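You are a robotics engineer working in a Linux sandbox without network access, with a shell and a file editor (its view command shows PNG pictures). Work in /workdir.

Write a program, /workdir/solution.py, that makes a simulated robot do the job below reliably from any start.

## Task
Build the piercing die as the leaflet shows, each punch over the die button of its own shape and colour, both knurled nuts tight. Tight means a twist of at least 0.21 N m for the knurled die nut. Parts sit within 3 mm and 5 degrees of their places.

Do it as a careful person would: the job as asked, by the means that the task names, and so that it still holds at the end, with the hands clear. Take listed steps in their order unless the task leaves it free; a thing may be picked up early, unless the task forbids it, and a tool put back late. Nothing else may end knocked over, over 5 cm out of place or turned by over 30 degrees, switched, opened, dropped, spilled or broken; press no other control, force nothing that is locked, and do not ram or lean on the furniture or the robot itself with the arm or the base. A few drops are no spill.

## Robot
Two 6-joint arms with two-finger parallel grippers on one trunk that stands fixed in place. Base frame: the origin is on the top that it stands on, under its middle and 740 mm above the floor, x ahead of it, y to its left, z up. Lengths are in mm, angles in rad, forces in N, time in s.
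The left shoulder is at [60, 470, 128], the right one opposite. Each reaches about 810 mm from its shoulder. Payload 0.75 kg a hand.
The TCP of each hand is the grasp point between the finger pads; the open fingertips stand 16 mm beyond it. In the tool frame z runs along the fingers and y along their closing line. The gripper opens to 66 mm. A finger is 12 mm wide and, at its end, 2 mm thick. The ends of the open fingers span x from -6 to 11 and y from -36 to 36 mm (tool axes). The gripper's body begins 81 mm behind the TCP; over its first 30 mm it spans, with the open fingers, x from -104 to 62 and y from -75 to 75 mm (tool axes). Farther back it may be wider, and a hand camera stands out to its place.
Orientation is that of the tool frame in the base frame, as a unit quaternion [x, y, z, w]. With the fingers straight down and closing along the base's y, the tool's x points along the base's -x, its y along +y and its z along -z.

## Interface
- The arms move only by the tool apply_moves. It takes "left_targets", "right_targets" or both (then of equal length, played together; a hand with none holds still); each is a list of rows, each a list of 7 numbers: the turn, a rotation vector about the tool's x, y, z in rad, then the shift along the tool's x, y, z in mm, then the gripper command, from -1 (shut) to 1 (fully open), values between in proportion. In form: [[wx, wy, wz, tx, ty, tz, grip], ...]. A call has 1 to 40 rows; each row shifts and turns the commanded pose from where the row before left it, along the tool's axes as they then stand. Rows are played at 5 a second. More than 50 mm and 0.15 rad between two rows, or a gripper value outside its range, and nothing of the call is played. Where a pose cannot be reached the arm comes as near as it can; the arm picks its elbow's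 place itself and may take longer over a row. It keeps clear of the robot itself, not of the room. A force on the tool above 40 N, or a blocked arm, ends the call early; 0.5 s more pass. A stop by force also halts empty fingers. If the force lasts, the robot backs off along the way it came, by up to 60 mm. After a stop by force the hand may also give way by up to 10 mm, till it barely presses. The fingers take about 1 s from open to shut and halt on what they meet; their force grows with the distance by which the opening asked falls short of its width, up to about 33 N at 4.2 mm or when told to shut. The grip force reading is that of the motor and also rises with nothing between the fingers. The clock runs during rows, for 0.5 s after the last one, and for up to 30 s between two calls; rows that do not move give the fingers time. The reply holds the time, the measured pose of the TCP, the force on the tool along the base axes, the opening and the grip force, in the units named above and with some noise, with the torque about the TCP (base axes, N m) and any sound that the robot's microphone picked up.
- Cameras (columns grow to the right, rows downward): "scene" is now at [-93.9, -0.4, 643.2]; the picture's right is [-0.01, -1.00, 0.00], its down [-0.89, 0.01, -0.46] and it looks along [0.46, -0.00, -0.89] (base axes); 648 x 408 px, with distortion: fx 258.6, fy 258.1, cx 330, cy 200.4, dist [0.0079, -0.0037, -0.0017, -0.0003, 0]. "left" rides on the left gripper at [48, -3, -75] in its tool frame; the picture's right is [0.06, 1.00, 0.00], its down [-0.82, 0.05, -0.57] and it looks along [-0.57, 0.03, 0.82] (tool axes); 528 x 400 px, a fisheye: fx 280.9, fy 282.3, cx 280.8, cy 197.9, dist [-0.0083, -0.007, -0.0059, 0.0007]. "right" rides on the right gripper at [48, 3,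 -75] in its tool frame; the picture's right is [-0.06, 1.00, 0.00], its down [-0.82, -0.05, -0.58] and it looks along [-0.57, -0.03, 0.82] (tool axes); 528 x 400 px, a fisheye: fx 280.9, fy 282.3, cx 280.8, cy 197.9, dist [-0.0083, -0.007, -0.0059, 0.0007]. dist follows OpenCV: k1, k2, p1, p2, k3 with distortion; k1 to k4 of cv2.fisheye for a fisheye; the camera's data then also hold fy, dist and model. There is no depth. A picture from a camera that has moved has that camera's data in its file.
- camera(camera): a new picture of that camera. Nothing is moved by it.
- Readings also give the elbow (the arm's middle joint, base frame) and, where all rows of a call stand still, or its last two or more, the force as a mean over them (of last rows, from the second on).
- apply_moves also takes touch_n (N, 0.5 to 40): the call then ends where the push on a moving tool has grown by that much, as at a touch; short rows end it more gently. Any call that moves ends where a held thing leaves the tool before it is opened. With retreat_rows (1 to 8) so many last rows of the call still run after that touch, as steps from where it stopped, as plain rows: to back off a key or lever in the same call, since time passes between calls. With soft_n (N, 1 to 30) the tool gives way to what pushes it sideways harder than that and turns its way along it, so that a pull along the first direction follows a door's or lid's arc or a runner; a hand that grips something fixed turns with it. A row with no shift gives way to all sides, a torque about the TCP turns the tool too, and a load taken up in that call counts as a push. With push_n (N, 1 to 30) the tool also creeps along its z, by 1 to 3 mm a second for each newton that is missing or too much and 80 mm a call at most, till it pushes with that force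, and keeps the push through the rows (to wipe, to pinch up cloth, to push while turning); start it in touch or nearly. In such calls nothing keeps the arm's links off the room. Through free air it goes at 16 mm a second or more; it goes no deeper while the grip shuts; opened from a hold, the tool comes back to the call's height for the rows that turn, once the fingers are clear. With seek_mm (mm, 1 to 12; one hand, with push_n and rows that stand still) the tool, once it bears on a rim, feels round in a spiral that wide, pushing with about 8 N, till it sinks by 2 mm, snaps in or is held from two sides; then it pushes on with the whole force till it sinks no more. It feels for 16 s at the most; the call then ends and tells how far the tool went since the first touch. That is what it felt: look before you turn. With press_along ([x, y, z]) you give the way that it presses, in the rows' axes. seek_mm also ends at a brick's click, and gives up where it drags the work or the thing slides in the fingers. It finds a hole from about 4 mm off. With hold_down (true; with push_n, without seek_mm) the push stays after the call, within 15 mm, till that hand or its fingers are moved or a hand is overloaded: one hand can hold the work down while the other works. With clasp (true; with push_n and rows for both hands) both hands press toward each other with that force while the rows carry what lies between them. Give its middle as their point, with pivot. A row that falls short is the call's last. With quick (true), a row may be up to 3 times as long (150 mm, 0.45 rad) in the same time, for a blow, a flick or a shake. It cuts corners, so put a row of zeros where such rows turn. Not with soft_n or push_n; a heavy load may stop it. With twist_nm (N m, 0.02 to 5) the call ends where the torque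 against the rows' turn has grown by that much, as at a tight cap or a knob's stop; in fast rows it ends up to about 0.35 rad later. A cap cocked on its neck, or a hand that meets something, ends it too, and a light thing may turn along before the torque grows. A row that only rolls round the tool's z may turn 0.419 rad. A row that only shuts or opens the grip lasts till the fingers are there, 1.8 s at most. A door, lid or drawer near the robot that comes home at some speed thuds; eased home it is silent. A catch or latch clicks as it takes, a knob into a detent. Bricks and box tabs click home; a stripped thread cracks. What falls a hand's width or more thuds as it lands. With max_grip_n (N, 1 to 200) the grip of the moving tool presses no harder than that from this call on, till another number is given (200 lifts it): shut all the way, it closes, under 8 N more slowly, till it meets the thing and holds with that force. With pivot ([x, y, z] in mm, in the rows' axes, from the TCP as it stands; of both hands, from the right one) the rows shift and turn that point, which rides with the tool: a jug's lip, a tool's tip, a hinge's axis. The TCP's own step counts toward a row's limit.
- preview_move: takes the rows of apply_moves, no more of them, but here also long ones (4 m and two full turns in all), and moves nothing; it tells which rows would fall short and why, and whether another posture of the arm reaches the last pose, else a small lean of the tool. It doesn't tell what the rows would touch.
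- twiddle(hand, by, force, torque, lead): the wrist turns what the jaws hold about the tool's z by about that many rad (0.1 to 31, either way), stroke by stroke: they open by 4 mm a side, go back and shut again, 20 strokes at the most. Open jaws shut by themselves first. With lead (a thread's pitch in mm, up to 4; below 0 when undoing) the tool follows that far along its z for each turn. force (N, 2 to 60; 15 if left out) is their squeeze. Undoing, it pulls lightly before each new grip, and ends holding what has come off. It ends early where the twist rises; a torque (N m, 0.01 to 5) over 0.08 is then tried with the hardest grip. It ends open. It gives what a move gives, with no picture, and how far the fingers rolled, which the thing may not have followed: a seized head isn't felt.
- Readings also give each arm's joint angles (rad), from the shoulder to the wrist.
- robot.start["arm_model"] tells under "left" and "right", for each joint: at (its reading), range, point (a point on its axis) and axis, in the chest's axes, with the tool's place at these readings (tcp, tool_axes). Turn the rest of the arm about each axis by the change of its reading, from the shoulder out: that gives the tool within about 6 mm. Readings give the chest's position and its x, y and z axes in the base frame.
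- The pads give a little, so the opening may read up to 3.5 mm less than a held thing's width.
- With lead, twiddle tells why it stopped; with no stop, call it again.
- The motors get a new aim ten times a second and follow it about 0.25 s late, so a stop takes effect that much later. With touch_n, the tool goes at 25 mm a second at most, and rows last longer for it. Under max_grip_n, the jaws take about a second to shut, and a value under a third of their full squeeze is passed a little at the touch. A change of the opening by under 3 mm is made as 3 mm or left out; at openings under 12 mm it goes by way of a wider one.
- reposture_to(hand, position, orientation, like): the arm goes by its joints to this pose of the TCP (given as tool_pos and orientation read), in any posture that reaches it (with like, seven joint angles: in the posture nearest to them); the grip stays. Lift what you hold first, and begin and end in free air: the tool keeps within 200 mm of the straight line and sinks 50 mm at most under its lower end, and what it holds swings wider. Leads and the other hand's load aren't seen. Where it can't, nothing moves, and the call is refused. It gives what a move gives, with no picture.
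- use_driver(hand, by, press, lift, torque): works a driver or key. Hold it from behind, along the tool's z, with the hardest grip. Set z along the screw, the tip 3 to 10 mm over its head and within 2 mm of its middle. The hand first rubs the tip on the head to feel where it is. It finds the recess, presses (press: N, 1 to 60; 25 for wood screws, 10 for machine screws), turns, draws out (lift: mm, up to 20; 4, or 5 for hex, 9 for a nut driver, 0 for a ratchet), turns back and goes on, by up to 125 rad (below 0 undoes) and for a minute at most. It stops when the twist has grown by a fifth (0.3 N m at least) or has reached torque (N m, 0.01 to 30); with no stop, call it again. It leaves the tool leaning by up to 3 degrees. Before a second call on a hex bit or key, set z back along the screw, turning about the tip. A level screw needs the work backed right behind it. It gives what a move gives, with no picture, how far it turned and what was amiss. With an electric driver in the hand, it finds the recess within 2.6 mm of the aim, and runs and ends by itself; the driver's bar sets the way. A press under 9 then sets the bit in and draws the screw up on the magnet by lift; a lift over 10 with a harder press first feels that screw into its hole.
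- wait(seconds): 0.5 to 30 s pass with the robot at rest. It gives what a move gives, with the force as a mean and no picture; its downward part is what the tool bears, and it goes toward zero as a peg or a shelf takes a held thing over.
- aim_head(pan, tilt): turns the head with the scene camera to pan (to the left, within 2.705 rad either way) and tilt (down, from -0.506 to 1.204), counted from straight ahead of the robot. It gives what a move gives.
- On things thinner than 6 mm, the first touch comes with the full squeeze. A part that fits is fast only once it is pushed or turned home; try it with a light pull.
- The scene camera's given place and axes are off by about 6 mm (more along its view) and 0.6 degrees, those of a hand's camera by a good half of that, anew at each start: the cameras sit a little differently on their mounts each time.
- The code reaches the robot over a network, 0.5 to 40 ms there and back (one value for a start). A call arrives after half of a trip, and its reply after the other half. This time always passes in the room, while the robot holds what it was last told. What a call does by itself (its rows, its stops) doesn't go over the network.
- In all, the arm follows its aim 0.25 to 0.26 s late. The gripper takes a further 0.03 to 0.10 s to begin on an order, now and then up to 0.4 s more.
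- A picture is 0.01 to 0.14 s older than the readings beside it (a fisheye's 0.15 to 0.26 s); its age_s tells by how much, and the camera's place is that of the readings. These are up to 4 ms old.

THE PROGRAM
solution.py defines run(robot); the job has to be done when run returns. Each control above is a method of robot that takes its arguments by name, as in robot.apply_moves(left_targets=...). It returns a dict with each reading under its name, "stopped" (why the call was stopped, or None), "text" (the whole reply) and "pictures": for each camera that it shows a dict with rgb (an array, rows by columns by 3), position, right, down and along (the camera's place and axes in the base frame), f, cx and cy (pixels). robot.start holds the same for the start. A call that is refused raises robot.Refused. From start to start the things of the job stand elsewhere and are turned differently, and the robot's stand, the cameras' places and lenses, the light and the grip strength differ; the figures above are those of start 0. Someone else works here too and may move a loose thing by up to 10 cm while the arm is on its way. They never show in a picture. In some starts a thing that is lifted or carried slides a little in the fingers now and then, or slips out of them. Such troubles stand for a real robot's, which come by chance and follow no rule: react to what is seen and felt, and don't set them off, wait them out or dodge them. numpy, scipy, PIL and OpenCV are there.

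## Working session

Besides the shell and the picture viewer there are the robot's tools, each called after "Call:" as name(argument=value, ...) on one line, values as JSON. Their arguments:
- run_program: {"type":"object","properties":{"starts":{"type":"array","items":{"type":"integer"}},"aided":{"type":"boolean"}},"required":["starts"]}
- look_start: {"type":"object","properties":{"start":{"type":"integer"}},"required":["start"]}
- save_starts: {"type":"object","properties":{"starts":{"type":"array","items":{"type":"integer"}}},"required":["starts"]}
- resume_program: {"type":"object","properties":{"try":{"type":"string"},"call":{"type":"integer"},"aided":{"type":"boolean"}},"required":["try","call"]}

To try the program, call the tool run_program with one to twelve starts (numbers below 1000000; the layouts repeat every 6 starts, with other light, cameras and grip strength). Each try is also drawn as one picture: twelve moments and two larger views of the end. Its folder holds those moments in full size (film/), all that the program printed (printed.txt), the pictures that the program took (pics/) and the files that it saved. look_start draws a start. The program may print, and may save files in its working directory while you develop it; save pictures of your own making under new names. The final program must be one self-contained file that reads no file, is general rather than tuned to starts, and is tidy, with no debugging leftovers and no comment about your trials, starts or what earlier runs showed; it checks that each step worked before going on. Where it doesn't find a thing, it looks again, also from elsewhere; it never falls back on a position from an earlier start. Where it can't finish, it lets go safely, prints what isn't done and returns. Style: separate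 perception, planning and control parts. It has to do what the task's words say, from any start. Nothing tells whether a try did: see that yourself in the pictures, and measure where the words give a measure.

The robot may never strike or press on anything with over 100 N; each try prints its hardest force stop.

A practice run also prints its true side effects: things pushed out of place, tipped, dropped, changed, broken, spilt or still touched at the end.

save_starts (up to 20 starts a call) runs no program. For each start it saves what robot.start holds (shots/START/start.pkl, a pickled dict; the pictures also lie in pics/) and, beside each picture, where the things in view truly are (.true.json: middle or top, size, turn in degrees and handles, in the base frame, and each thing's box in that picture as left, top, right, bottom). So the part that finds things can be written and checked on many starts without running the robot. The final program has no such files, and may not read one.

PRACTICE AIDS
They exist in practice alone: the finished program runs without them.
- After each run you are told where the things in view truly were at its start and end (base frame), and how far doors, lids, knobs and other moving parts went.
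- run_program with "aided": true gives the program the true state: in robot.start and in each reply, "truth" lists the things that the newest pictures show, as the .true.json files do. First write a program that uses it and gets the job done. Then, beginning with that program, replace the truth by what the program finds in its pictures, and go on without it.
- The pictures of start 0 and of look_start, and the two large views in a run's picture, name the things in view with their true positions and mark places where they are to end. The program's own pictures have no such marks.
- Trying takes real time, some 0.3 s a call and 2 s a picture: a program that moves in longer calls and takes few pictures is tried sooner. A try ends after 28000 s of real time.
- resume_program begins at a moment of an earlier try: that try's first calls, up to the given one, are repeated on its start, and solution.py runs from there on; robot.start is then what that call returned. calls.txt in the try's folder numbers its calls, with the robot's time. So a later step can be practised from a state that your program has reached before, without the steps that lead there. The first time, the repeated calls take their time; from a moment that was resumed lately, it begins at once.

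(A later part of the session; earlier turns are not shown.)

```bash
cd /workdir && cat src/00_head.py src/10_shapes.py
```

```text
"""Assemble the piercing die with two soft arms, guided by their cameras.

Lengths are in mm and angles in rad.  A pose is a 4 x 4 matrix, a twist is a
shift followed by a rotation vector.  The die's frame has x along the base
(round station at -x, cross station at +x), the stripper pins at -y and its
origin on the table.

Sections: geometry, part models, perception, arm model, planning, control, job.
"""
from collections import namedtuple
from functools import cached_property, lru_cache
from itertools import permutations, product

import cv2
import numpy as np
from scipy.ndimage import gaussian_filter1d
from scipy.spatial import ConvexHull

DEG = np.pi / 180
UP = np.array([0.0, 0.0, 1.0])


class Setback(Exception):
    """A step did not work out; it may be tried again."""


# ================================================================= geometry

def frame(rotation=None, position=(0, 0, 0)):
    pose = np.eye(4)
    if rotation is not None:
        pose[:3, :3] = rotation
    pose[:3, 3] = position
    return pose


def rotation_of(vector):
    return cv2.Rodrigues(np.array(vector, float))[0]


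def vector_of(rotation):
    skew = np.array([rotation[2, 1] - rotation[1, 2], rotation[0, 2] - rotation[2, 0],
                     rotation[1, 0] - rotation[0, 1]]) / 2
    sine, cosine = np.linalg.norm(skew), (np.trace(rotation) - 1) / 2
    if sine > 1e-4:
        return skew / sine * np.arctan2(sine, cosine)
    return skew if cosine > 0 else cv2.Rodrigues(np.array(rotation))[0].ravel()


def nearest_rotation(matrix):
    left, _, right = np.linalg.svd(matrix)
    return left @ right


def quaternion_rotation(quaternion):
    axis, sine = np.array(quaternion[:3], float), np.linalg.norm(quaternion[:3])
    return rotation_of(axis * 2 * np.arctan2(sine, quaternion[3]) / max(sine, 1e-12))


def rotation_quaternion(rotation):
    vector = vector_of(rotation)
    angle = np.linalg.norm(vector)
    return [*(vector * np.sin(angle / 2) / max(angle, 1e-12)).tolist(), float(np.cos(angle / 2))]


def shift(x=0.0, y=0.0, z=0.0):
    return frame(position=(x, y, z))


def turn(x=0.0, y=0.0, z=0.0):
    return frame(rotation_of((x, y, z)))


def planar(x, y, yaw=0.0, z=0.0):
    return frame(rotation_of((0, 0, yaw)), (x, y, z))


def invert(pose):
    return frame(pose[:3, :3].T, -pose[:3, :3].T @ pose[:3, 3])


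def carry(pose, points):
    return np.asarray(points, float) @ pose[:3, :3].T + pose[:3, 3]


def from_twist(twist):
    return frame(rotation_of(twist[3:]), twist[:3])


def to_twist(pose):
    return np.r_[pose[:3, 3], vector_of(pose[:3, :3])]


def about(pivot, twist):
    """The motion that applies a twist in the axes of a pivot frame."""
    return pivot @ from_twist(twist) @ invert(pivot)


def adjoint(pose):
    """Maps small twists from a frame's own axes to its parent's."""
    rotation, (x, y, z) = pose[:3, :3], pose[:3, 3]
    matrix = np.zeros((6, 6))
    matrix[:3, :3] = matrix[3:, 3:] = rotation
    matrix[:3, 3:] = np.array([[0, -z, y], [z, 0, -x], [-y, x, 0]]) @ rotation
    return matrix


def heading(pose):
    """The turn about the vertical, read from the y axis so that a lean does not matter."""
    return np.arctan2(-pose[0, 1], pose[1, 1])


def tilt(pose):
    return np.arccos(np.clip(pose[2, 2], -1, 1))


def wrap(angle, period=2 * np.pi):
    return (angle + period / 2) % period - period / 2


def distance(first, second):
    return float(np.linalg.norm(first[:3, 3] - second[:3, 3]))


def spread(across, up, lean, yaw):
    """Covariance of a twist from its standard deviations."""
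    return np.diag(np.array([across, across, up, lean, lean, yaw]) ** 2 + 1e-10)


# ============================================================== part models

BASE_TOP, BLOCK_TOP, PIN_TOP = 22.0, 35.0, 50.0
STATION_X = {'round': -34.0, 'diamond': 0.0, 'cross': 34.0}
PILLAR_X, STUD_X, PIN_X, PIN_Y = 85.0, 58.0, 58.0, -10.0
BEVEL = 0.6
TIP_X, TIP_Z = 3.4, 16.0


def rectangle(length, width, corner=0.0, x=0.0, y=0.0):
    a, b = length / 2, width / 2
    half = [(a, corner - b), (a, b - corner), (a - corner, b), (corner - a, b)] if corner \
        else [(a, -b), (a, b)]
    return np.vstack([half, -np.array(half)]) + (x, y)


def polygon(diameter, sides, x=0.0, y=0.0, phase=0.0):
    angles = phase + np.arange(sides) * 2 * np.pi / sides
    return np.c_[np.cos(angles), np.sin(angles)] * diameter / 2 + (x, y)


def cross(span, arm, x=0.0):
    a, b = span / 2, arm / 2
    half = [(a, -b), (a, b), (b, b), (b, a), (-b, a), (-b, b)]
    return np.vstack([half, -np.array(half)]) + (x, 0)


Solid = namedtuple('Solid', 'normals offsets centre radius corners')
Edges = namedtuple('Edges', 'points tangents rises labels')


def convex(corners):
    """The convex solid that has these corners."""
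    corners = np.asarray(corners, float)
    planes = np.unique(np.round(ConvexHull(corners).equations, 5) + 0.0, axis=0)
    centre = (corners.min(0) + corners.max(0)) / 2
    return Solid(planes[:, :3], -planes[:, 3], centre, np.linalg.norm(corners - centre, axis=1).max(), corners)


class Shape:
    """The visible edges of a thing, and the convex solids that it fills."""

    def __init__(self, spacing=1.5):
        self.spacing = spacing
        self.pieces, self.rods, self.solids = [], [], []

    def _add(self, points, tangents, rise, label):
        count = len(points)
        self.pieces.append(Edges(points, tangents, np.full(count, float(rise)), np.full(count, label)))

    def line(self, start, end, rise=0.0, label='edge'):
        """A straight edge; rise is the height of a parallel edge that may be taken for it."""
        start, end = np.array(start, float), np.array(end, float)
        length = np.linalg.norm(end - start)
        count = max(1, int((length - 2) / self.spacing))
        along = (1 + (length - 2) * (np.arange(count) + 0.5) / count) / length
        self._add(start + along[:, None] * (end - start),
                  np.tile((end - start) / length, (count, 1)), rise, label)

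    def outline(self, corners, z, rise=0.0, label='edge'):
        for start, end in zip(corners, np.roll(corners, -1, 0)):
            self.line((*start, z), (*end, z), rise, label)

    def rim(self, diameter, z, x=0.0, y=0.0, rise=0.0, label='edge'):
        count = max(12, int(np.pi * diameter / self.spacing))
        ring = polygon(2, count)
        self._add(np.c_[ring * diameter / 2 + (x, y), np.full(count, z)],
                  np.c_[-ring[:, 1], ring[:, 0], np.zeros(count)], rise, label)

    def fill(self, corners, low, high):
        self.hull([(*corner, z) for corner in corners for z in (low, high)])

    def hull(self, corners):
        self.solids.append(convex(corners))

    def block(self, corners, low, high, uprights=True, label='edge'):
        self.outline(corners, high, label=label)
        self.outline(corners, low, high - low, label)
        self.fill(corners, low, high)
        for corner in corners if uprights else ():
            self.line((*corner, low), (*corner, high), label=label)

    def plate(self, length, width, corner, height):
        """A slab with cut corners and a bevel round its top."""
        top = rectangle(length - 2 * BEVEL, width - 2 * BEVEL, corner)
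        self.outline(top, height)
        self.outline(rectangle(length, width, corner), 1.5, height)
        self.fill(top, 0, height)

    def rod(self, diameter, low, high, x=0.0, y=0.0, top=None, foot=None, label='edge'):
        """A cylinder; top and foot are the diameters of its end faces, 0 if they don't show."""
        top, foot = (diameter if end is None else end for end in (top, foot))
        if top:
            self.rim(top, high, x, y, label=label)
        if foot:
            self.rim(foot, low, x, y, high - low, label)
        self.rods.append((x, y, diameter / 2, low, high, label))
        self.fill(polygon(diameter, 16, x, y), low, high)

    def station(self, kind, z, x=0.0, play=0.0):
        """The opening that a punch goes through."""
        if kind == 'round':
            self.rim(14.8 + play, z, x, label=kind)
        elif kind == 'diamond':
            self.outline(polygon(18.6 + 1.4 * play, 4, x), z, label=kind)
        else:
            self.outline(cross(16.7 + play, 8.2 + play, x), z, label=kind)

    @cached_property
    def fixed_edges(self):
        return Edges(*(np.concatenate(column) for column in zip(*self.pieces)))

    def edges(self, eye):
        """All edges, with the outlines of the cylinders as they look from eye."""
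        pieces = [self.fixed_edges]
        for x, y, radius, low, high, label in self.rods:
            away = max(np.hypot(eye[0] - x, eye[1] - y), 1.001 * radius)
            bearing = np.arctan2(eye[1] - y, eye[0] - x)
            heights = np.arange(low + 1.5, high - 1, self.spacing)
            count = len(heights)
            for angle in bearing + np.arccos(radius / away) * np.array([-1, 1]):
                foot = (x + radius * np.cos(angle), y + radius * np.sin(angle))
                pieces.append(Edges(np.c_[np.tile(foot, (count, 1)), heights], np.tile(UP, (count, 1)),
                                    np.zeros(count), np.full(count, label)))
        return Edges(*(np.concatenate(column) for column in zip(*pieces)))

    @cached_property
    def corners(self):
        return np.vstack([solid.corners for solid in self.solids])

    @cached_property
    def bounds(self):
        return self.corners.min(0), self.corners.max(0)

    @property
    def middle(self):
        return np.mean(self.bounds, 0)

    @property
    def height(self):
        return self.bounds[1][2]


def base_shape():
    shape = Shape(2.0)
    shape.plate(216.6, 96.2, 7.7, BASE_TOP)
    for x in STATION_X.values():
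        shape.outline(rectangle(25.9, 25.9, x=x), BASE_TOP, label='pocket')
    for side in (-1, 1):
        shape.rim(17, BASE_TOP, side * PILLAR_X, label='bore')
        shape.block(rectangle(13.3, 41.5, x=side * 58.2), BASE_TOP, BLOCK_TOP)
        shape.rim(5.7, PIN_TOP - 0.4, side * PIN_X, PIN_Y, label='pin')
        shape.fill(polygon(7, 8, side * PIN_X, PIN_Y), BLOCK_TOP, PIN_TOP - 0.4)
        for y in (-35.1, 35.1):
            shape.block(polygon(12.6, 6, side * 94.2, y, np.pi / 2), BASE_TOP, BASE_TOP + 2, False, 'bolt')
    return shape


def rack_shape():
    shape = Shape(2.0)
    shape.plate(202, 39.4, 3.0, 33)
    for side in (-1, 1):
        shape.block(rectangle(16, 38, x=side * 109), 0, 4, False)
    return shape


def pillar_shape():
    shape = Shape()
    shape.rod(15.9, 1, 101, top=13.8)
    return shape


def button_shape(kind):
    shape = Shape(1.2)
    shape.block(rectangle(23.6, 23.6), 0, 20)
    shape.station(kind, 20, play=-0.6)
    return shape


def stripper_shape():
    shape = Shape()
    shape.plate(132.3, 42, 3.7, 10)
    for kind, x in STATION_X.items():
        shape.station(kind, 10, x)
    for side in (-1, 1):
        shape.rim(8.7, 10, side * PIN_X, PIN_Y, label='pin')
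    return shape


def spring_shape():
    shape = Shape(1.2)
    shape.rod(26, 1, 43.3)
    shape.rim(17, 43.3, label='bore')
    return shape


def punch_plate_shape():
    shape = Shape()
    shape.plate(202.3, 40, 5.6, 12)
    for kind, x in STATION_X.items():
        shape.station(kind, 12, x)
    for side in (-1, 1):
        shape.rim(17, 12, side * PILLAR_X, label='bore')
        shape.rod(7.6, 12, 46, side * STUD_X, top=6, foot=0, label='stud')
    return shape


def punch_shape(kind):
    shape = Shape(1.0)
    shape.rod(21.7, 40, 50)
    if kind == 'round':
        shape.rod(13.6, 0, 40, top=0, label='shank')
    else:
        shape.block(polygon(17.4, 4) if kind == 'diamond' else rectangle(15.8, 7.2), 0, 40, label='shank')
    if kind == 'cross':
        shape.block(rectangle(7.2, 15.8), 0, 40, label='shank')
    return shape


def shoe_shape():
    shape = Shape()
    shape.plate(202.3, 40, 5.6, 12)
    for side in (-1, 1):
        shape.rim(17, 12, side * PILLAR_X, label='bore')
        shape.rim(9.6, 12, side * STUD_X, label='bore')
    shape.rod(17, 12, 33, label='shank')
    return shape


def nut_shape():
    shape = Shape(1.2)
    shape.rod(27.4, 7.5, 19)
    shape.rim(8.6, 19, label='bore')
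    shape.fill(polygon(18, 12), 0, 7.5)
    return shape


def robot_shape(shoulders):
    """The head's pole and the feet of the arms."""
    shape = Shape()
    shape.fill(polygon(104, 16), 0, 40)
    shape.fill(rectangle(72, 72), 0, 80)
    shape.hull([(x, y, 0) for x in (-26, 26) for y in (-24, 24)]
               + [(x, y, 400) for x in (-120, -45) for y in (-20, 20)])
    for x, y, _ in shoulders:
        shape.fill(rectangle(204, 204, 58, x, y), 0, 22)
        shape.fill(polygon(160, 16, x, y), 0, 170)
        shape.fill(rectangle(150, 110, x=x - 125, y=y), 0, 90)
    return shape


@lru_cache(maxsize=128)
def finger_shape(gap):
    """Both fingers in the tool's frame; the solids are a little oversize."""
    shape = Shape()
    for side in (-1, 1):
        def at(x, y, z):
            return (x + TIP_X, side * (y + gap / 2), z)
        shape.line(at(2, 0, 16), at(-5, 0, 16.4))
        shape.line(at(-5, 0, 16.4), at(-25.5, 5.6, -40))
        shape.line(at(4.9, 1.7, 16), at(12, 17.5, -20))
        shape.hull([at(x, y, 17) for x in (-6, 6) for y in (-0.5, 2.7)]
                   + [at(x, y, -22) for x in (-20, 13.5) for y in (3.2, 19.5)]
                   + [at(x, y, -38) for x in (-26, 17) for y in (4.8, 23)])
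        shape.hull([at(x, y, -38) for x in (-26, 20) for y in (4.8, 24)]
                   + [at(x, y, z) for x in (-31, 30) for y in (5.5, 27) for z in (-46, -62)])
    return shape



# turns: how many equal positions a kind has about its upright axis, 0 for any.
# closings: in how many directions the jaws can close on it, 0 for any.
# width and tips: how wide it is where the fingertips take it, and how high above its foot that is.
Kind = namedtuple('Kind', 'name shape tint turns closings width tips mass')

BASE = Kind('die base', base_shape(), 'light', 1, 0, 0, 0, 0)
RACK = Kind('rack', rack_shape(), 'cream', 2, 0, 0, 0, 0)
PILLAR = Kind('pillar', pillar_shape(), 'metal', 0, 0, 16, 83, 0.15)
STRIPPER = Kind('stripper', stripper_shape(), 'bronze', 1, 2, 42, 3, 0.2)
SPRING = Kind('spring', spring_shape(), 'red', 0, 0, 27, 30, 0.05)
PLATE = Kind('punch plate', punch_plate_shape(), 'light', 1, 2, 40, 3.5, 0.3)
SHOE = Kind('top shoe', shoe_shape(), 'blue', 2, 2, 40, 3.5, 0.3)
NUT = Kind('nut', nut_shape(), 'dark', 0, 0, 27.5, 10, 0.04)
STATION_TINTS = {'round': 'yellow', 'diamond': 'dark', 'cross': 'blue'}
BUTTONS = {name: Kind(name + ' button', button_shape(name), tint, 4, 4, 24, 13, 0.05)
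           for name, tint in STATION_TINTS.items()}
PUNCHES = {name: Kind(name + ' punch', punch_shape(name), tint, 0 if name == 'round' else 4, 0, 22, 43, 0.05)
           for name, tint in STATION_TINTS.items()}
RACK_SOCKETS = [shift(x, 0, 5) for x in (-81, -41, 0, 41, 81)]

# place: where a part ends, in the die's frame.  entry: how far above that it first engages.
Seat = namedtuple('Seat', 'kind place entry')
SIDES = (-1, 1)
STEPS = [
    [Seat(PILLAR, shift(side * PILLAR_X, 0, 4), 18) for side in SIDES],
    [Seat(BUTTONS[name], shift(x, 0, 12), 10) for name, x in STATION_X.items()],
    [Seat(STRIPPER, shift(0, 0, BLOCK_TOP), 15)],
    [Seat(SPRING, shift(side * PILLAR_X, 0, BASE_TOP), 83) for side in SIDES],
    [Seat(PLATE, shift(0, 0, 67), 38)],
    [Seat(PUNCHES[name], shift(x, 0, 39), 40) for name, x in STATION_X.items()],
    [Seat(SHOE, shift(0, 0, 89), 24)],
    [Seat(NUT, shift(side * STUD_X, 0, 101), 12) for side in SIDES],
]
```

```bash
cd /workdir && cat src/50_control.py src/55_skills.py
```

```text
# ================================================================== control

SUBSETS = np.array(list(product((False, True), repeat=6)))
SHOULDER, ELBOW, LIGHT_JOINTS = 1, 2, [0, 4, 5]
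STIFFNESS = np.array([150, 250, 300, 100, 100, 15])  # N m per rad


class Arm:
    """One arm with its gripper and its camera; its moves make up for sag and friction."""

    def __init__(self, robot, side):
        self.robot, self.side = robot, side
        self.kinematics = Kinematics(robot.start, side)
        self.calibration = Calibration(self.kinematics)
        self.friction = Friction()
        self.opening = OPEN_GAP
        self.load = self.held = self.grasp = None
        self._read(robot.start)
        self._aim_at_reading()
        self.mount = invert(self.command) @ View.stated_pose(robot.start['pictures'][side])

    def _read(self, reply):
        side = self.side
        self.reply = reply
        self.reading = frame(quaternion_rotation(reply[side + '_orientation']), reply[side + '_tool_pos'])
        self.joints = self.kinematics.reconcile(self.reading, np.array(reply[side + '_joint angles'])[JOINTS])
        self.gap = reply[side + '_finger_gap']
        self.carry_load()

    def carry_load(self):
        if self.load:
            self.load.pose = self.pose @ self.held

    def _aim_at_reading(self):
        self.aim = self.joints.copy()
        self.command = self.kinematics.pose(self.aim)

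    @property
    def pose(self):
        return self.calibration.pose(self.joints)

    def _rows(self, aims, stride=45.0, swing=0.14):
        rows, command = [], self.command
        for aim in aims:
            for step in between(command, self.kinematics.pose(aim), stride, swing):
                twist = np.round(to_twist(invert(command) @ step), 9)
                rows.append([*twist[3:].tolist(), *twist[:3].tolist(), 2 * self.opening / OPEN_GAP - 1])
                command = step
        return rows

    def _play(self, aims, **options):
        """Send the commands; returns why the robot stopped early, if it did."""
        rows = self._rows(aims)
        self.aim, self.command = aims[-1], self.kinematics.pose(aims[-1])
        for first in range(0, len(rows), 40):
            self._read(self.robot.apply_moves(**{self.side + '_targets': rows[first:first + 40]}, **options))
            stop = self.reply['stopped']
            if self._lost_aim():
                return stop or 'out of reach'
        return None

    def _lost_aim(self):
        """Whether the robot has changed the command by itself; if so, agree on it anew."""
        text = self.reply['text']
        lost = self.reply['stopped'] or 'short by' in text or distance(self.command, self.reading) > 90
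        if lost:
            trace('lost aim', tell(self.reply))  #dev
            self.rebase()
        return lost

    def rebase(self):
        self._aim_at_reading()
        try:
            self._read(self.robot.reposture_to(
                hand=self.side, position=self.command[:3, 3].tolist(), like=self.reply[self.side + '_joint angles'],
                orientation=rotation_quaternion(self.command[:3, :3])))
            trace('rebase', tell(self.reply), show(invert(self.command) @ self.reading))  #dev
        except self.robot.Refused:
            self._aim_at_reading()

    def _postures(self, poses):
        postures = [self.joints]
        for pose in poses:
            postures.append(self.calibration.solve(pose, postures[-1]))
            if postures[-1] is None:
                raise Setback('a pose is out of reach')
        return postures[1:]

    def can_follow(self, poses):
        """Ask the robot whether it would get through these poses."""
        try:
            postures = self._postures(poses)
            rows = self._rows(postures[::-1][::len(postures) // 36 + 1][::-1], 1000, 3)
            return 'every row is in reach' in self.robot.preview_move(**{self.side + '_targets': rows})['text']
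        except (Setback, self.robot.Refused):
            return False

    def _drive(self, postures, learn=True):
        aims, aim, last = [], self.aim, self.joints
        for wanted in postures:
            steps = np.where(np.abs(wanted - last) > 0.0006, wanted - last, 0)
            lead = self.friction.lead(self.calibration.burden(wanted), np.sign(steps))
            aim, last = np.where(steps, wanted + lead, aim), np.where(steps, wanted, last)
            aims.append(aim)
        before = self.joints
        stop = self._play(aims + aims[-1:] * (2 if len(aims) > 1 else 1))
        if stop:
            raise Setback(f'the {self.side} arm was stopped: {stop}')
        if learn:
            stuck = (self.joints - before) * np.sign(steps) < 0.0006 if len(postures) == 1 else np.zeros(6, bool)
            self.friction.learn(self.calibration.burden(self.joints), np.sign(steps), self.aim - self.joints, stuck)

    def follow(self, poses):
        """Go through the poses, starting and ending gently."""
        postures = [self.joints, *self._postures(poses)]
        count = len(poses)
        stations = [0.3, *range(1, count), count - 0.45, count - 0.15, count]
        self._drive([np.array([np.interp(at, range(count + 1), column) for column in zip(*postures)]) for at in stations])

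    def move(self, target, stride=15.0):
        self.follow(between(self.pose, target, stride))

    def height(self, point):
        return carry(self.pose, point)[2]

    def _motion(self, point):
        return self.calibration.motion(self.joints, frame(position=carry(self.pose, point)))

    def _best_steps(self, target, point, tolerance, subsets, scatter):
        """A step toward target by those joints whose help outweighs their scatter."""
        wanted = self._postures([target])[0] - self.joints
        motion = self._motion(point) / np.array(tolerance)[:, None]
        miss, noise = motion @ wanted, (np.linalg.norm(motion, axis=0) * scatter) ** 2
        options = []
        for subset in subsets:
            steps = np.zeros(6)
            steps[subset] = np.linalg.lstsq(motion[:, subset], miss, rcond=None)[0]
            options.append((np.sum((miss - motion @ steps) ** 2) + 0.6 * noise[subset].sum(), steps))
        return min(options, key=lambda option: option[0])[1]

    def _step(self, steps):
        worthwhile = np.abs(steps).max() > 0.0006
        if worthwhile:
            self._drive([self.joints + steps])
        return worthwhile

    def settle(self, target, point, tolerance, tries=1):
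        """Close in on target; point is the spot, in the tool's frame, that the tolerance is for."""
        for _ in range(tries):
            if not self._step(self._best_steps(target, point, tolerance, SUBSETS, Friction.SCATTER)):
                return

    def line_up(self, target, point, tolerance, tries=10):
        """Trim the light joints until the shoulder alone would lower the tool onto target."""
        subsets, others = SUBSETS[SUBSETS[:, SHOULDER] & ~SUBSETS[:, ELBOW]], np.arange(6) != SHOULDER
        for _ in range(tries):
            if not self._step(self._best_steps(target, point, tolerance, subsets, Friction.SCATTER * others) * others):
                return

    def dip(self, point, depth):
        """Lower a point in the tool's frame by the shoulder alone, which leaves it where it is sideways."""
        steps = np.zeros(6)
        steps[SHOULDER] = -depth / self._motion(point)[2, SHOULDER]
        friction = self.friction.state()
        self._step(steps)
        self.friction.restore(friction)

    def glide(self, target, point, tolerance, stride, push):
        """Go straight up or down to target in short steps; returns False if a push of so many newtons is not enough."""
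        def ahead():
            return carry(target, point)[2] - self.height(point)
        sense, stalls, friction = np.sign(ahead()), 0, self.friction.state()
        for _ in range(int(abs(ahead())) + 12):
            left, force = ahead(), min(push, 4.0 * (stalls - 1))
            if sense * left < 0.8:
                return True
            step = sense * np.clip(abs(left), 2, stride)
            if force > 0:
                self.friction.restore(friction)
                self.press(target, point, -sense * force)
            else:
                self.settle(shift(z=step - left) @ target, point, tolerance)
            trace_arm(self, f'glide {force}', target, point)  #dev
            if sense * (left - ahead()) > max(0.9, 0.25 * abs(step)):
                stalls, friction = 0, self.friction.state()
            elif force >= push:
                break
            else:
                stalls += 1
        self.friction.restore(friction)
        return False

    def _pressing(self, target, point, force):
        """The command that bears straight down on a point in the tool's frame, keeping it over target."""
        level = shift(z=self.height(point) - carry(target, point)[2]) @ target
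        levers = self.kinematics.levers(self.joints, point)
        directions = np.sign(levers * force) * (np.abs(levers) > 0.1)
        lead = self.friction.lead(self.calibration.burden(self.joints), directions)
        return self._postures([level])[0] + lead + levers * force / STIFFNESS

    def press(self, target, point, force):
        aim = self._pressing(target, point, force)
        self._play([(self.aim + aim) / 2, aim, aim, aim])

    def rub(self, target, point, force, radius, wiggle):
        """Bear down and go once round a circle, turning to and fro by wiggle."""
        middle, motion = self._pressing(target, point, force), self._motion(point)[np.ix_([0, 1, 5], LIGHT_JOINTS)]
        angles = np.linspace(0, 2.5 * np.pi, 16)
        swings = np.zeros((len(angles) + 2, 6))
        swings[1:-1, LIGHT_JOINTS] = np.linalg.solve(
            motion, [radius * np.cos(angles), radius * np.sin(angles), wiggle * np.sin(2.4 * angles)]).T
        bands = self.friction.values[:, 2] * np.sign(np.diff(swings, axis=0))
        self._play([*(middle + swings[1:] + bands), middle])

    def relax(self):
        """Take the strain off the joints without moving them."""
        self._play([self.joints + self.friction.lead(self.calibration.burden(self.joints), np.zeros(6))])

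    def twiddle(self, angle, force, torque, lead):
        self._read(self.robot.twiddle(hand=self.side, by=angle, force=force, torque=torque, lead=lead))
        reply = self.reply
        self.rebase()
        return reply

    def grip(self, opening):
        if min(opening, OPEN_GAP) != self.opening:
            self.opening = min(opening, OPEN_GAP)
            self._play([self.aim] * 3)

    def holds(self, width):
        return abs(self.gap + 1 - width) < 3.5

    def picture(self):
        return self.robot.camera(camera=self.side)['pictures'][self.side]

    def view(self, picture=None):
        tool = self.pose
        return View(picture or self.picture(), tool @ self.mount, [Body(finger_shape(round(self.gap)), tool)])

TIPS = (TIP_X, 0, TIP_Z)
# Where each arm first looks at the die from: sideways offset, distance, yaw and lean of the hand.
FIRST_LOOKS = ((0, 210, -45, 0), (0, 170, 0, 0), (30, 170, -90, 0), (40, 170, -90, -15),
               (0, 170, -135, 0), (0, 170, -45, 15), (-20, 165, -90, 0))


class Worker(Arm):
    """An arm that finds its way over the table, and takes and puts parts."""

    def __init__(self, robot, side):
        super().__init__(robot, side)
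        self.sign = 1 if side == 'left' else -1
        self.world = None
        self.parked = False

    def travel(self, target):
        points = hand_points(round(self.gap))
        if self.load:
            points = np.vstack([points, load_points(self.load.kind, self.held)])
        chart = Chart(self.world.bodies(self.load) if self.world.things else [self.world.robot])
        for route in routes(self.calibration, self.pose, target, chart, points):
            if self.can_follow(route):
                self.parked = False
                self.calibration.new_visit()
                self.follow(route)
                return
        raise Setback(f'the {self.side} arm finds no way')

    def park(self):
        if not self.parked:
            self.travel(planar(300, 380 * self.sign, 0, 260) @ DOWN)
            self.parked = True

    def get_bearings(self):
        """Learn how the camera sits on the hand and how the arm errs, by looking at the die from all round."""
        world, sights = self.world, 0
        self.calibration.centre = world.die
        for index, (aside, reach, yaw, lean) in enumerate(FIRST_LOOKS):
            point = carry(world.die, (0, 0, BASE_TOP)) + (0, aside * self.sign, 0)
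            target = drawn_in(self.calibration, looking_at(point, reach, self.sign * yaw * DEG, lean * DEG))
            if posture(self.calibration, target) is None or pole_gap(carry(target, hand_points(66))) < 15:
                continue
            self.travel(target)
            if not sights:
                self.measure_mount()
            picture = self.picture()
            if world.sight_die(self, picture):
                sights += 1
                world.weigh_pins(self.view(picture))
        if sights < 3:
            raise Setback(f'the {self.side} camera does not find the die')
        world.orient_die()

    def measure_mount(self):
        pictures = []
        for opening in (40, 20, OPEN_GAP):
            self.grip(opening)
            pictures.append((self.picture(), self.gap))
        self.mount = find_mount(pictures, self.mount)

    def look_at(self, thing):
        pose = self.world.examine(self, self.picture(), thing)
        if pose is None:
            raise Setback(f'the {thing.kind.name} is not where it was')
        return pose

    def look_over(self, thing, hold, height):
        """Hover above a grasp and look at the thing."""
        target = drawn_in(self.calibration, shift(z=height) @ thing.pose @ hold, 0.975)
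        if distance(self.pose, target) < 60 and np.linalg.norm(to_twist(invert(self.pose) @ target)[3:]) < 0.15:
            self.move(target)
        else:
            self.travel(target)
        self.grip(grip_opening(thing.kind))
        return self.look_at(thing)

    def take(self, thing, hold, depth):
        """Close on a thing that has just been looked at, and draw it up by depth and a little more."""
        kind = thing.kind
        grasp = self.look_over(thing, hold, 24) @ hold
        self.settle(shift(z=24) @ grasp, TIPS, (1.2, 1.2, 4, 0.03, 0.03, 0.03), 2)
        self.move(shift(z=3) @ grasp, 6)
        grasp = self.look_at(thing) @ hold
        self.settle(grasp, TIPS, (0.8, 0.8, 0.8, 0.02, 0.02, 0.015), 4)
        trace_arm(self, 'grasp', grasp, TIPS)  #dev
        strayed = to_twist(shift(*np.negative(TIPS)) @ invert(self.pose) @ grasp @ shift(*TIPS))
        self.relax()
        self.grip(0)
        trace('gap', self.gap)  #dev
        if not self.holds(kind.width):
            self.grip(grip_opening(kind))
            raise Setback(f'the fingers missed the {kind.name}')
        self.load, self.calibration.payload = thing, kind.mass
        self.held = about(shift(*TIPS), strayed * (1, 0, 1, 0, 1, not kind.closings)) @ invert(hold)
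        self.grasp = self.held, None
        self.check_load(self.picture())
        start = self.pose
        if depth and not self.glide(shift(z=depth + 3) @ start, self.foot, (0.5, 0.5, 1.5, 0.012, 0.012, 0.012), 7, 24):
            raise Setback(f'the {kind.name} does not come out')
        self.move(shift(z=depth + 15) @ start)

    def check_load(self, picture):
        if not self.holds(self.load.kind.width) or not self.world.examine_load(self, picture):
            raise Setback(f'the {self.load.kind.name} has slipped')

    @property
    def foot(self):
        return self.held[:3, 3]

    def bearing(self, pose):
        """The tool's pose that brings the load to pose."""
        return pose @ invert(self.held)

    def take_aim(self, seat, goal):
        """Look at the die and the load; returns the goal, moved along with the parts that guide it."""
        picture = self.picture()
        self.check_load(picture)
        self.world.sight_die(self, picture)
        return self.world.play(self, picture, seat) @ goal

    def approach(self, seat, goal):
        """Carry the load to just above its seat; returns the goal as seen from there."""
        above = shift(z=seat.entry + 20) @ goal
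        if seat.kind.closings == 2:
            across = self.world.die[:3, 1] * np.sign(self.world.die[0, 1])
            self.travel(self.bearing(shift(*(45 * across)) @ above))
            aim = self.take_aim(seat, goal)
            self.move(self.bearing(shift(z=seat.entry + 20) @ aim))
        else:
            self.travel(self.bearing(above))
            aim = self.take_aim(seat, goal)
        self.move(self.bearing(shift(z=seat.entry + 4) @ aim), 6)
        return self.take_aim(seat, goal)

    def enter(self, seat, aim):
        """Get the load started in its seat; returns the aim at which it went in."""
        long, rim = seat.kind.closings == 2, shift(z=seat.entry) @ aim

        def inside():
            trace_arm(self, 'enter', self.bearing(rim), self.foot)  #dev
            return self.height(self.foot) < rim[2, 3] - 2.2

        self.line_up(self.bearing(rim), self.foot, (0.35, 0.35, 0.5, 0.03, 0.03, 0.004 if long else 0.01))
        inside()  #dev
        for _ in range(2):
            self.dip(self.foot, self.height(self.foot) - rim[2, 3] + 3.5)
            if inside():
                return aim
        self.press(self.bearing(rim), self.foot, 6)
        if inside():
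            return aim
        for radius in (1.5, 2.5, 3.5, 4.5):
            self.rub(self.bearing(rim), self.foot, 4, radius, radius * (0.003 if long else 0.025) * bool(seat.kind.turns))
            trace('rubbed', radius)  #dev
            if inside():
                found = to_twist(invert(aim) @ self.load.pose)
                return aim @ from_twist(np.clip(found, -2, 2) * (1, 1, 0, 0, 0, 1))
        raise Setback(f'the {seat.kind.name} does not go in')

    def lower(self, seat, aim):
        long = seat.kind.closings == 2
        self.glide(self.bearing(shift(z=-2.5) @ aim), self.foot, (0.6, 0.6, 1, 0.012, 0.012, 0.005 if long else 0.012), 5,
                   12 if seat.kind.closings == 4 else 8)
        trace_arm(self, 'down', self.bearing(aim), self.foot)  #dev

    def press_home(self, goal):
        """Press a button down with both fingertips, one on each side of its hole."""
        axes = frame(self.pose[:3, :3])
        corner = np.add(TIPS, (np.clip(-60 * axes[2, 0], -4, 4), 0, 0))
        on_top = shift(*carry(goal, (0, 0, 20))) @ axes @ shift(*-corner)
        self.move(shift(z=13) @ on_top, 5)
        self.grip(17.5)
        self.line_up(shift(z=5) @ on_top, corner, (0.7, 0.7, 1, 0.05, 0.05, 0.05), 5)
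        self.glide(shift(z=-1) @ on_top, corner, (0.8, 0.8, 1, 0.03, 0.03, 0.03), 4, 4)
        for force in (10, 15, 20, 24, 28):
            self.press(on_top, corner, force)
            trace_arm(self, f'home {force}', on_top, corner)  #dev
        self.relax()

    def set_down(self, goal):
        self.travel(self.bearing(shift(z=25) @ goal))
        self.check_load(self.picture())
        self.move(self.bearing(shift(z=5) @ goal), 6)
        self.settle(self.bearing(shift(z=4) @ goal), self.foot, (2, 2, 2, 0.008, 0.008, 0.03), 3)
        self.glide(self.bearing(shift(z=-2.5) @ goal), self.foot, (2, 2, 1, 0.01, 0.01, 0.03), 2.5, 2)
        trace_arm(self, 'set down', self.bearing(goal), self.foot)  #dev

    def let_go(self):
        kind = self.load.kind
        self.relax()
        self.grip(grip_opening(kind))
        self.load, self.calibration.payload = None, 0.0

    def withdraw(self):
        start = self.pose
        self.move(shift(z=8) @ start, 4)
        self.move(shift(z=40) @ start)

    def screw(self, seat, aim):
        rim = shift(z=seat.entry) @ aim
        self.line_up(self.bearing(rim), self.foot, (0.35, 0.35, 0.5, 0.015, 0.015, 0.05))
        for _ in range(2):
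            self.dip(self.foot, self.height(self.foot) - rim[2, 3] + 5)
            trace_arm(self, 'nut on', self.bearing(rim), self.foot)  #dev
        self.relax()
        for _ in range(8):
            reply = self.twiddle(12, 15, 0.35, 1.25)
            trace('twiddle', tell(reply), self.gap)  #dev
            trace_arm(self, 'after', self.bearing(rim), self.foot)  #dev
            self.picture(); trace([(t['centre'], t['foot_top_z'], t['yaw'], t['tilt']) for t in _SPY[0].truth or () if 'nut' in t['name']])  #dev
            if reply['stopped']:
                break
        self.opening = self.gap
```

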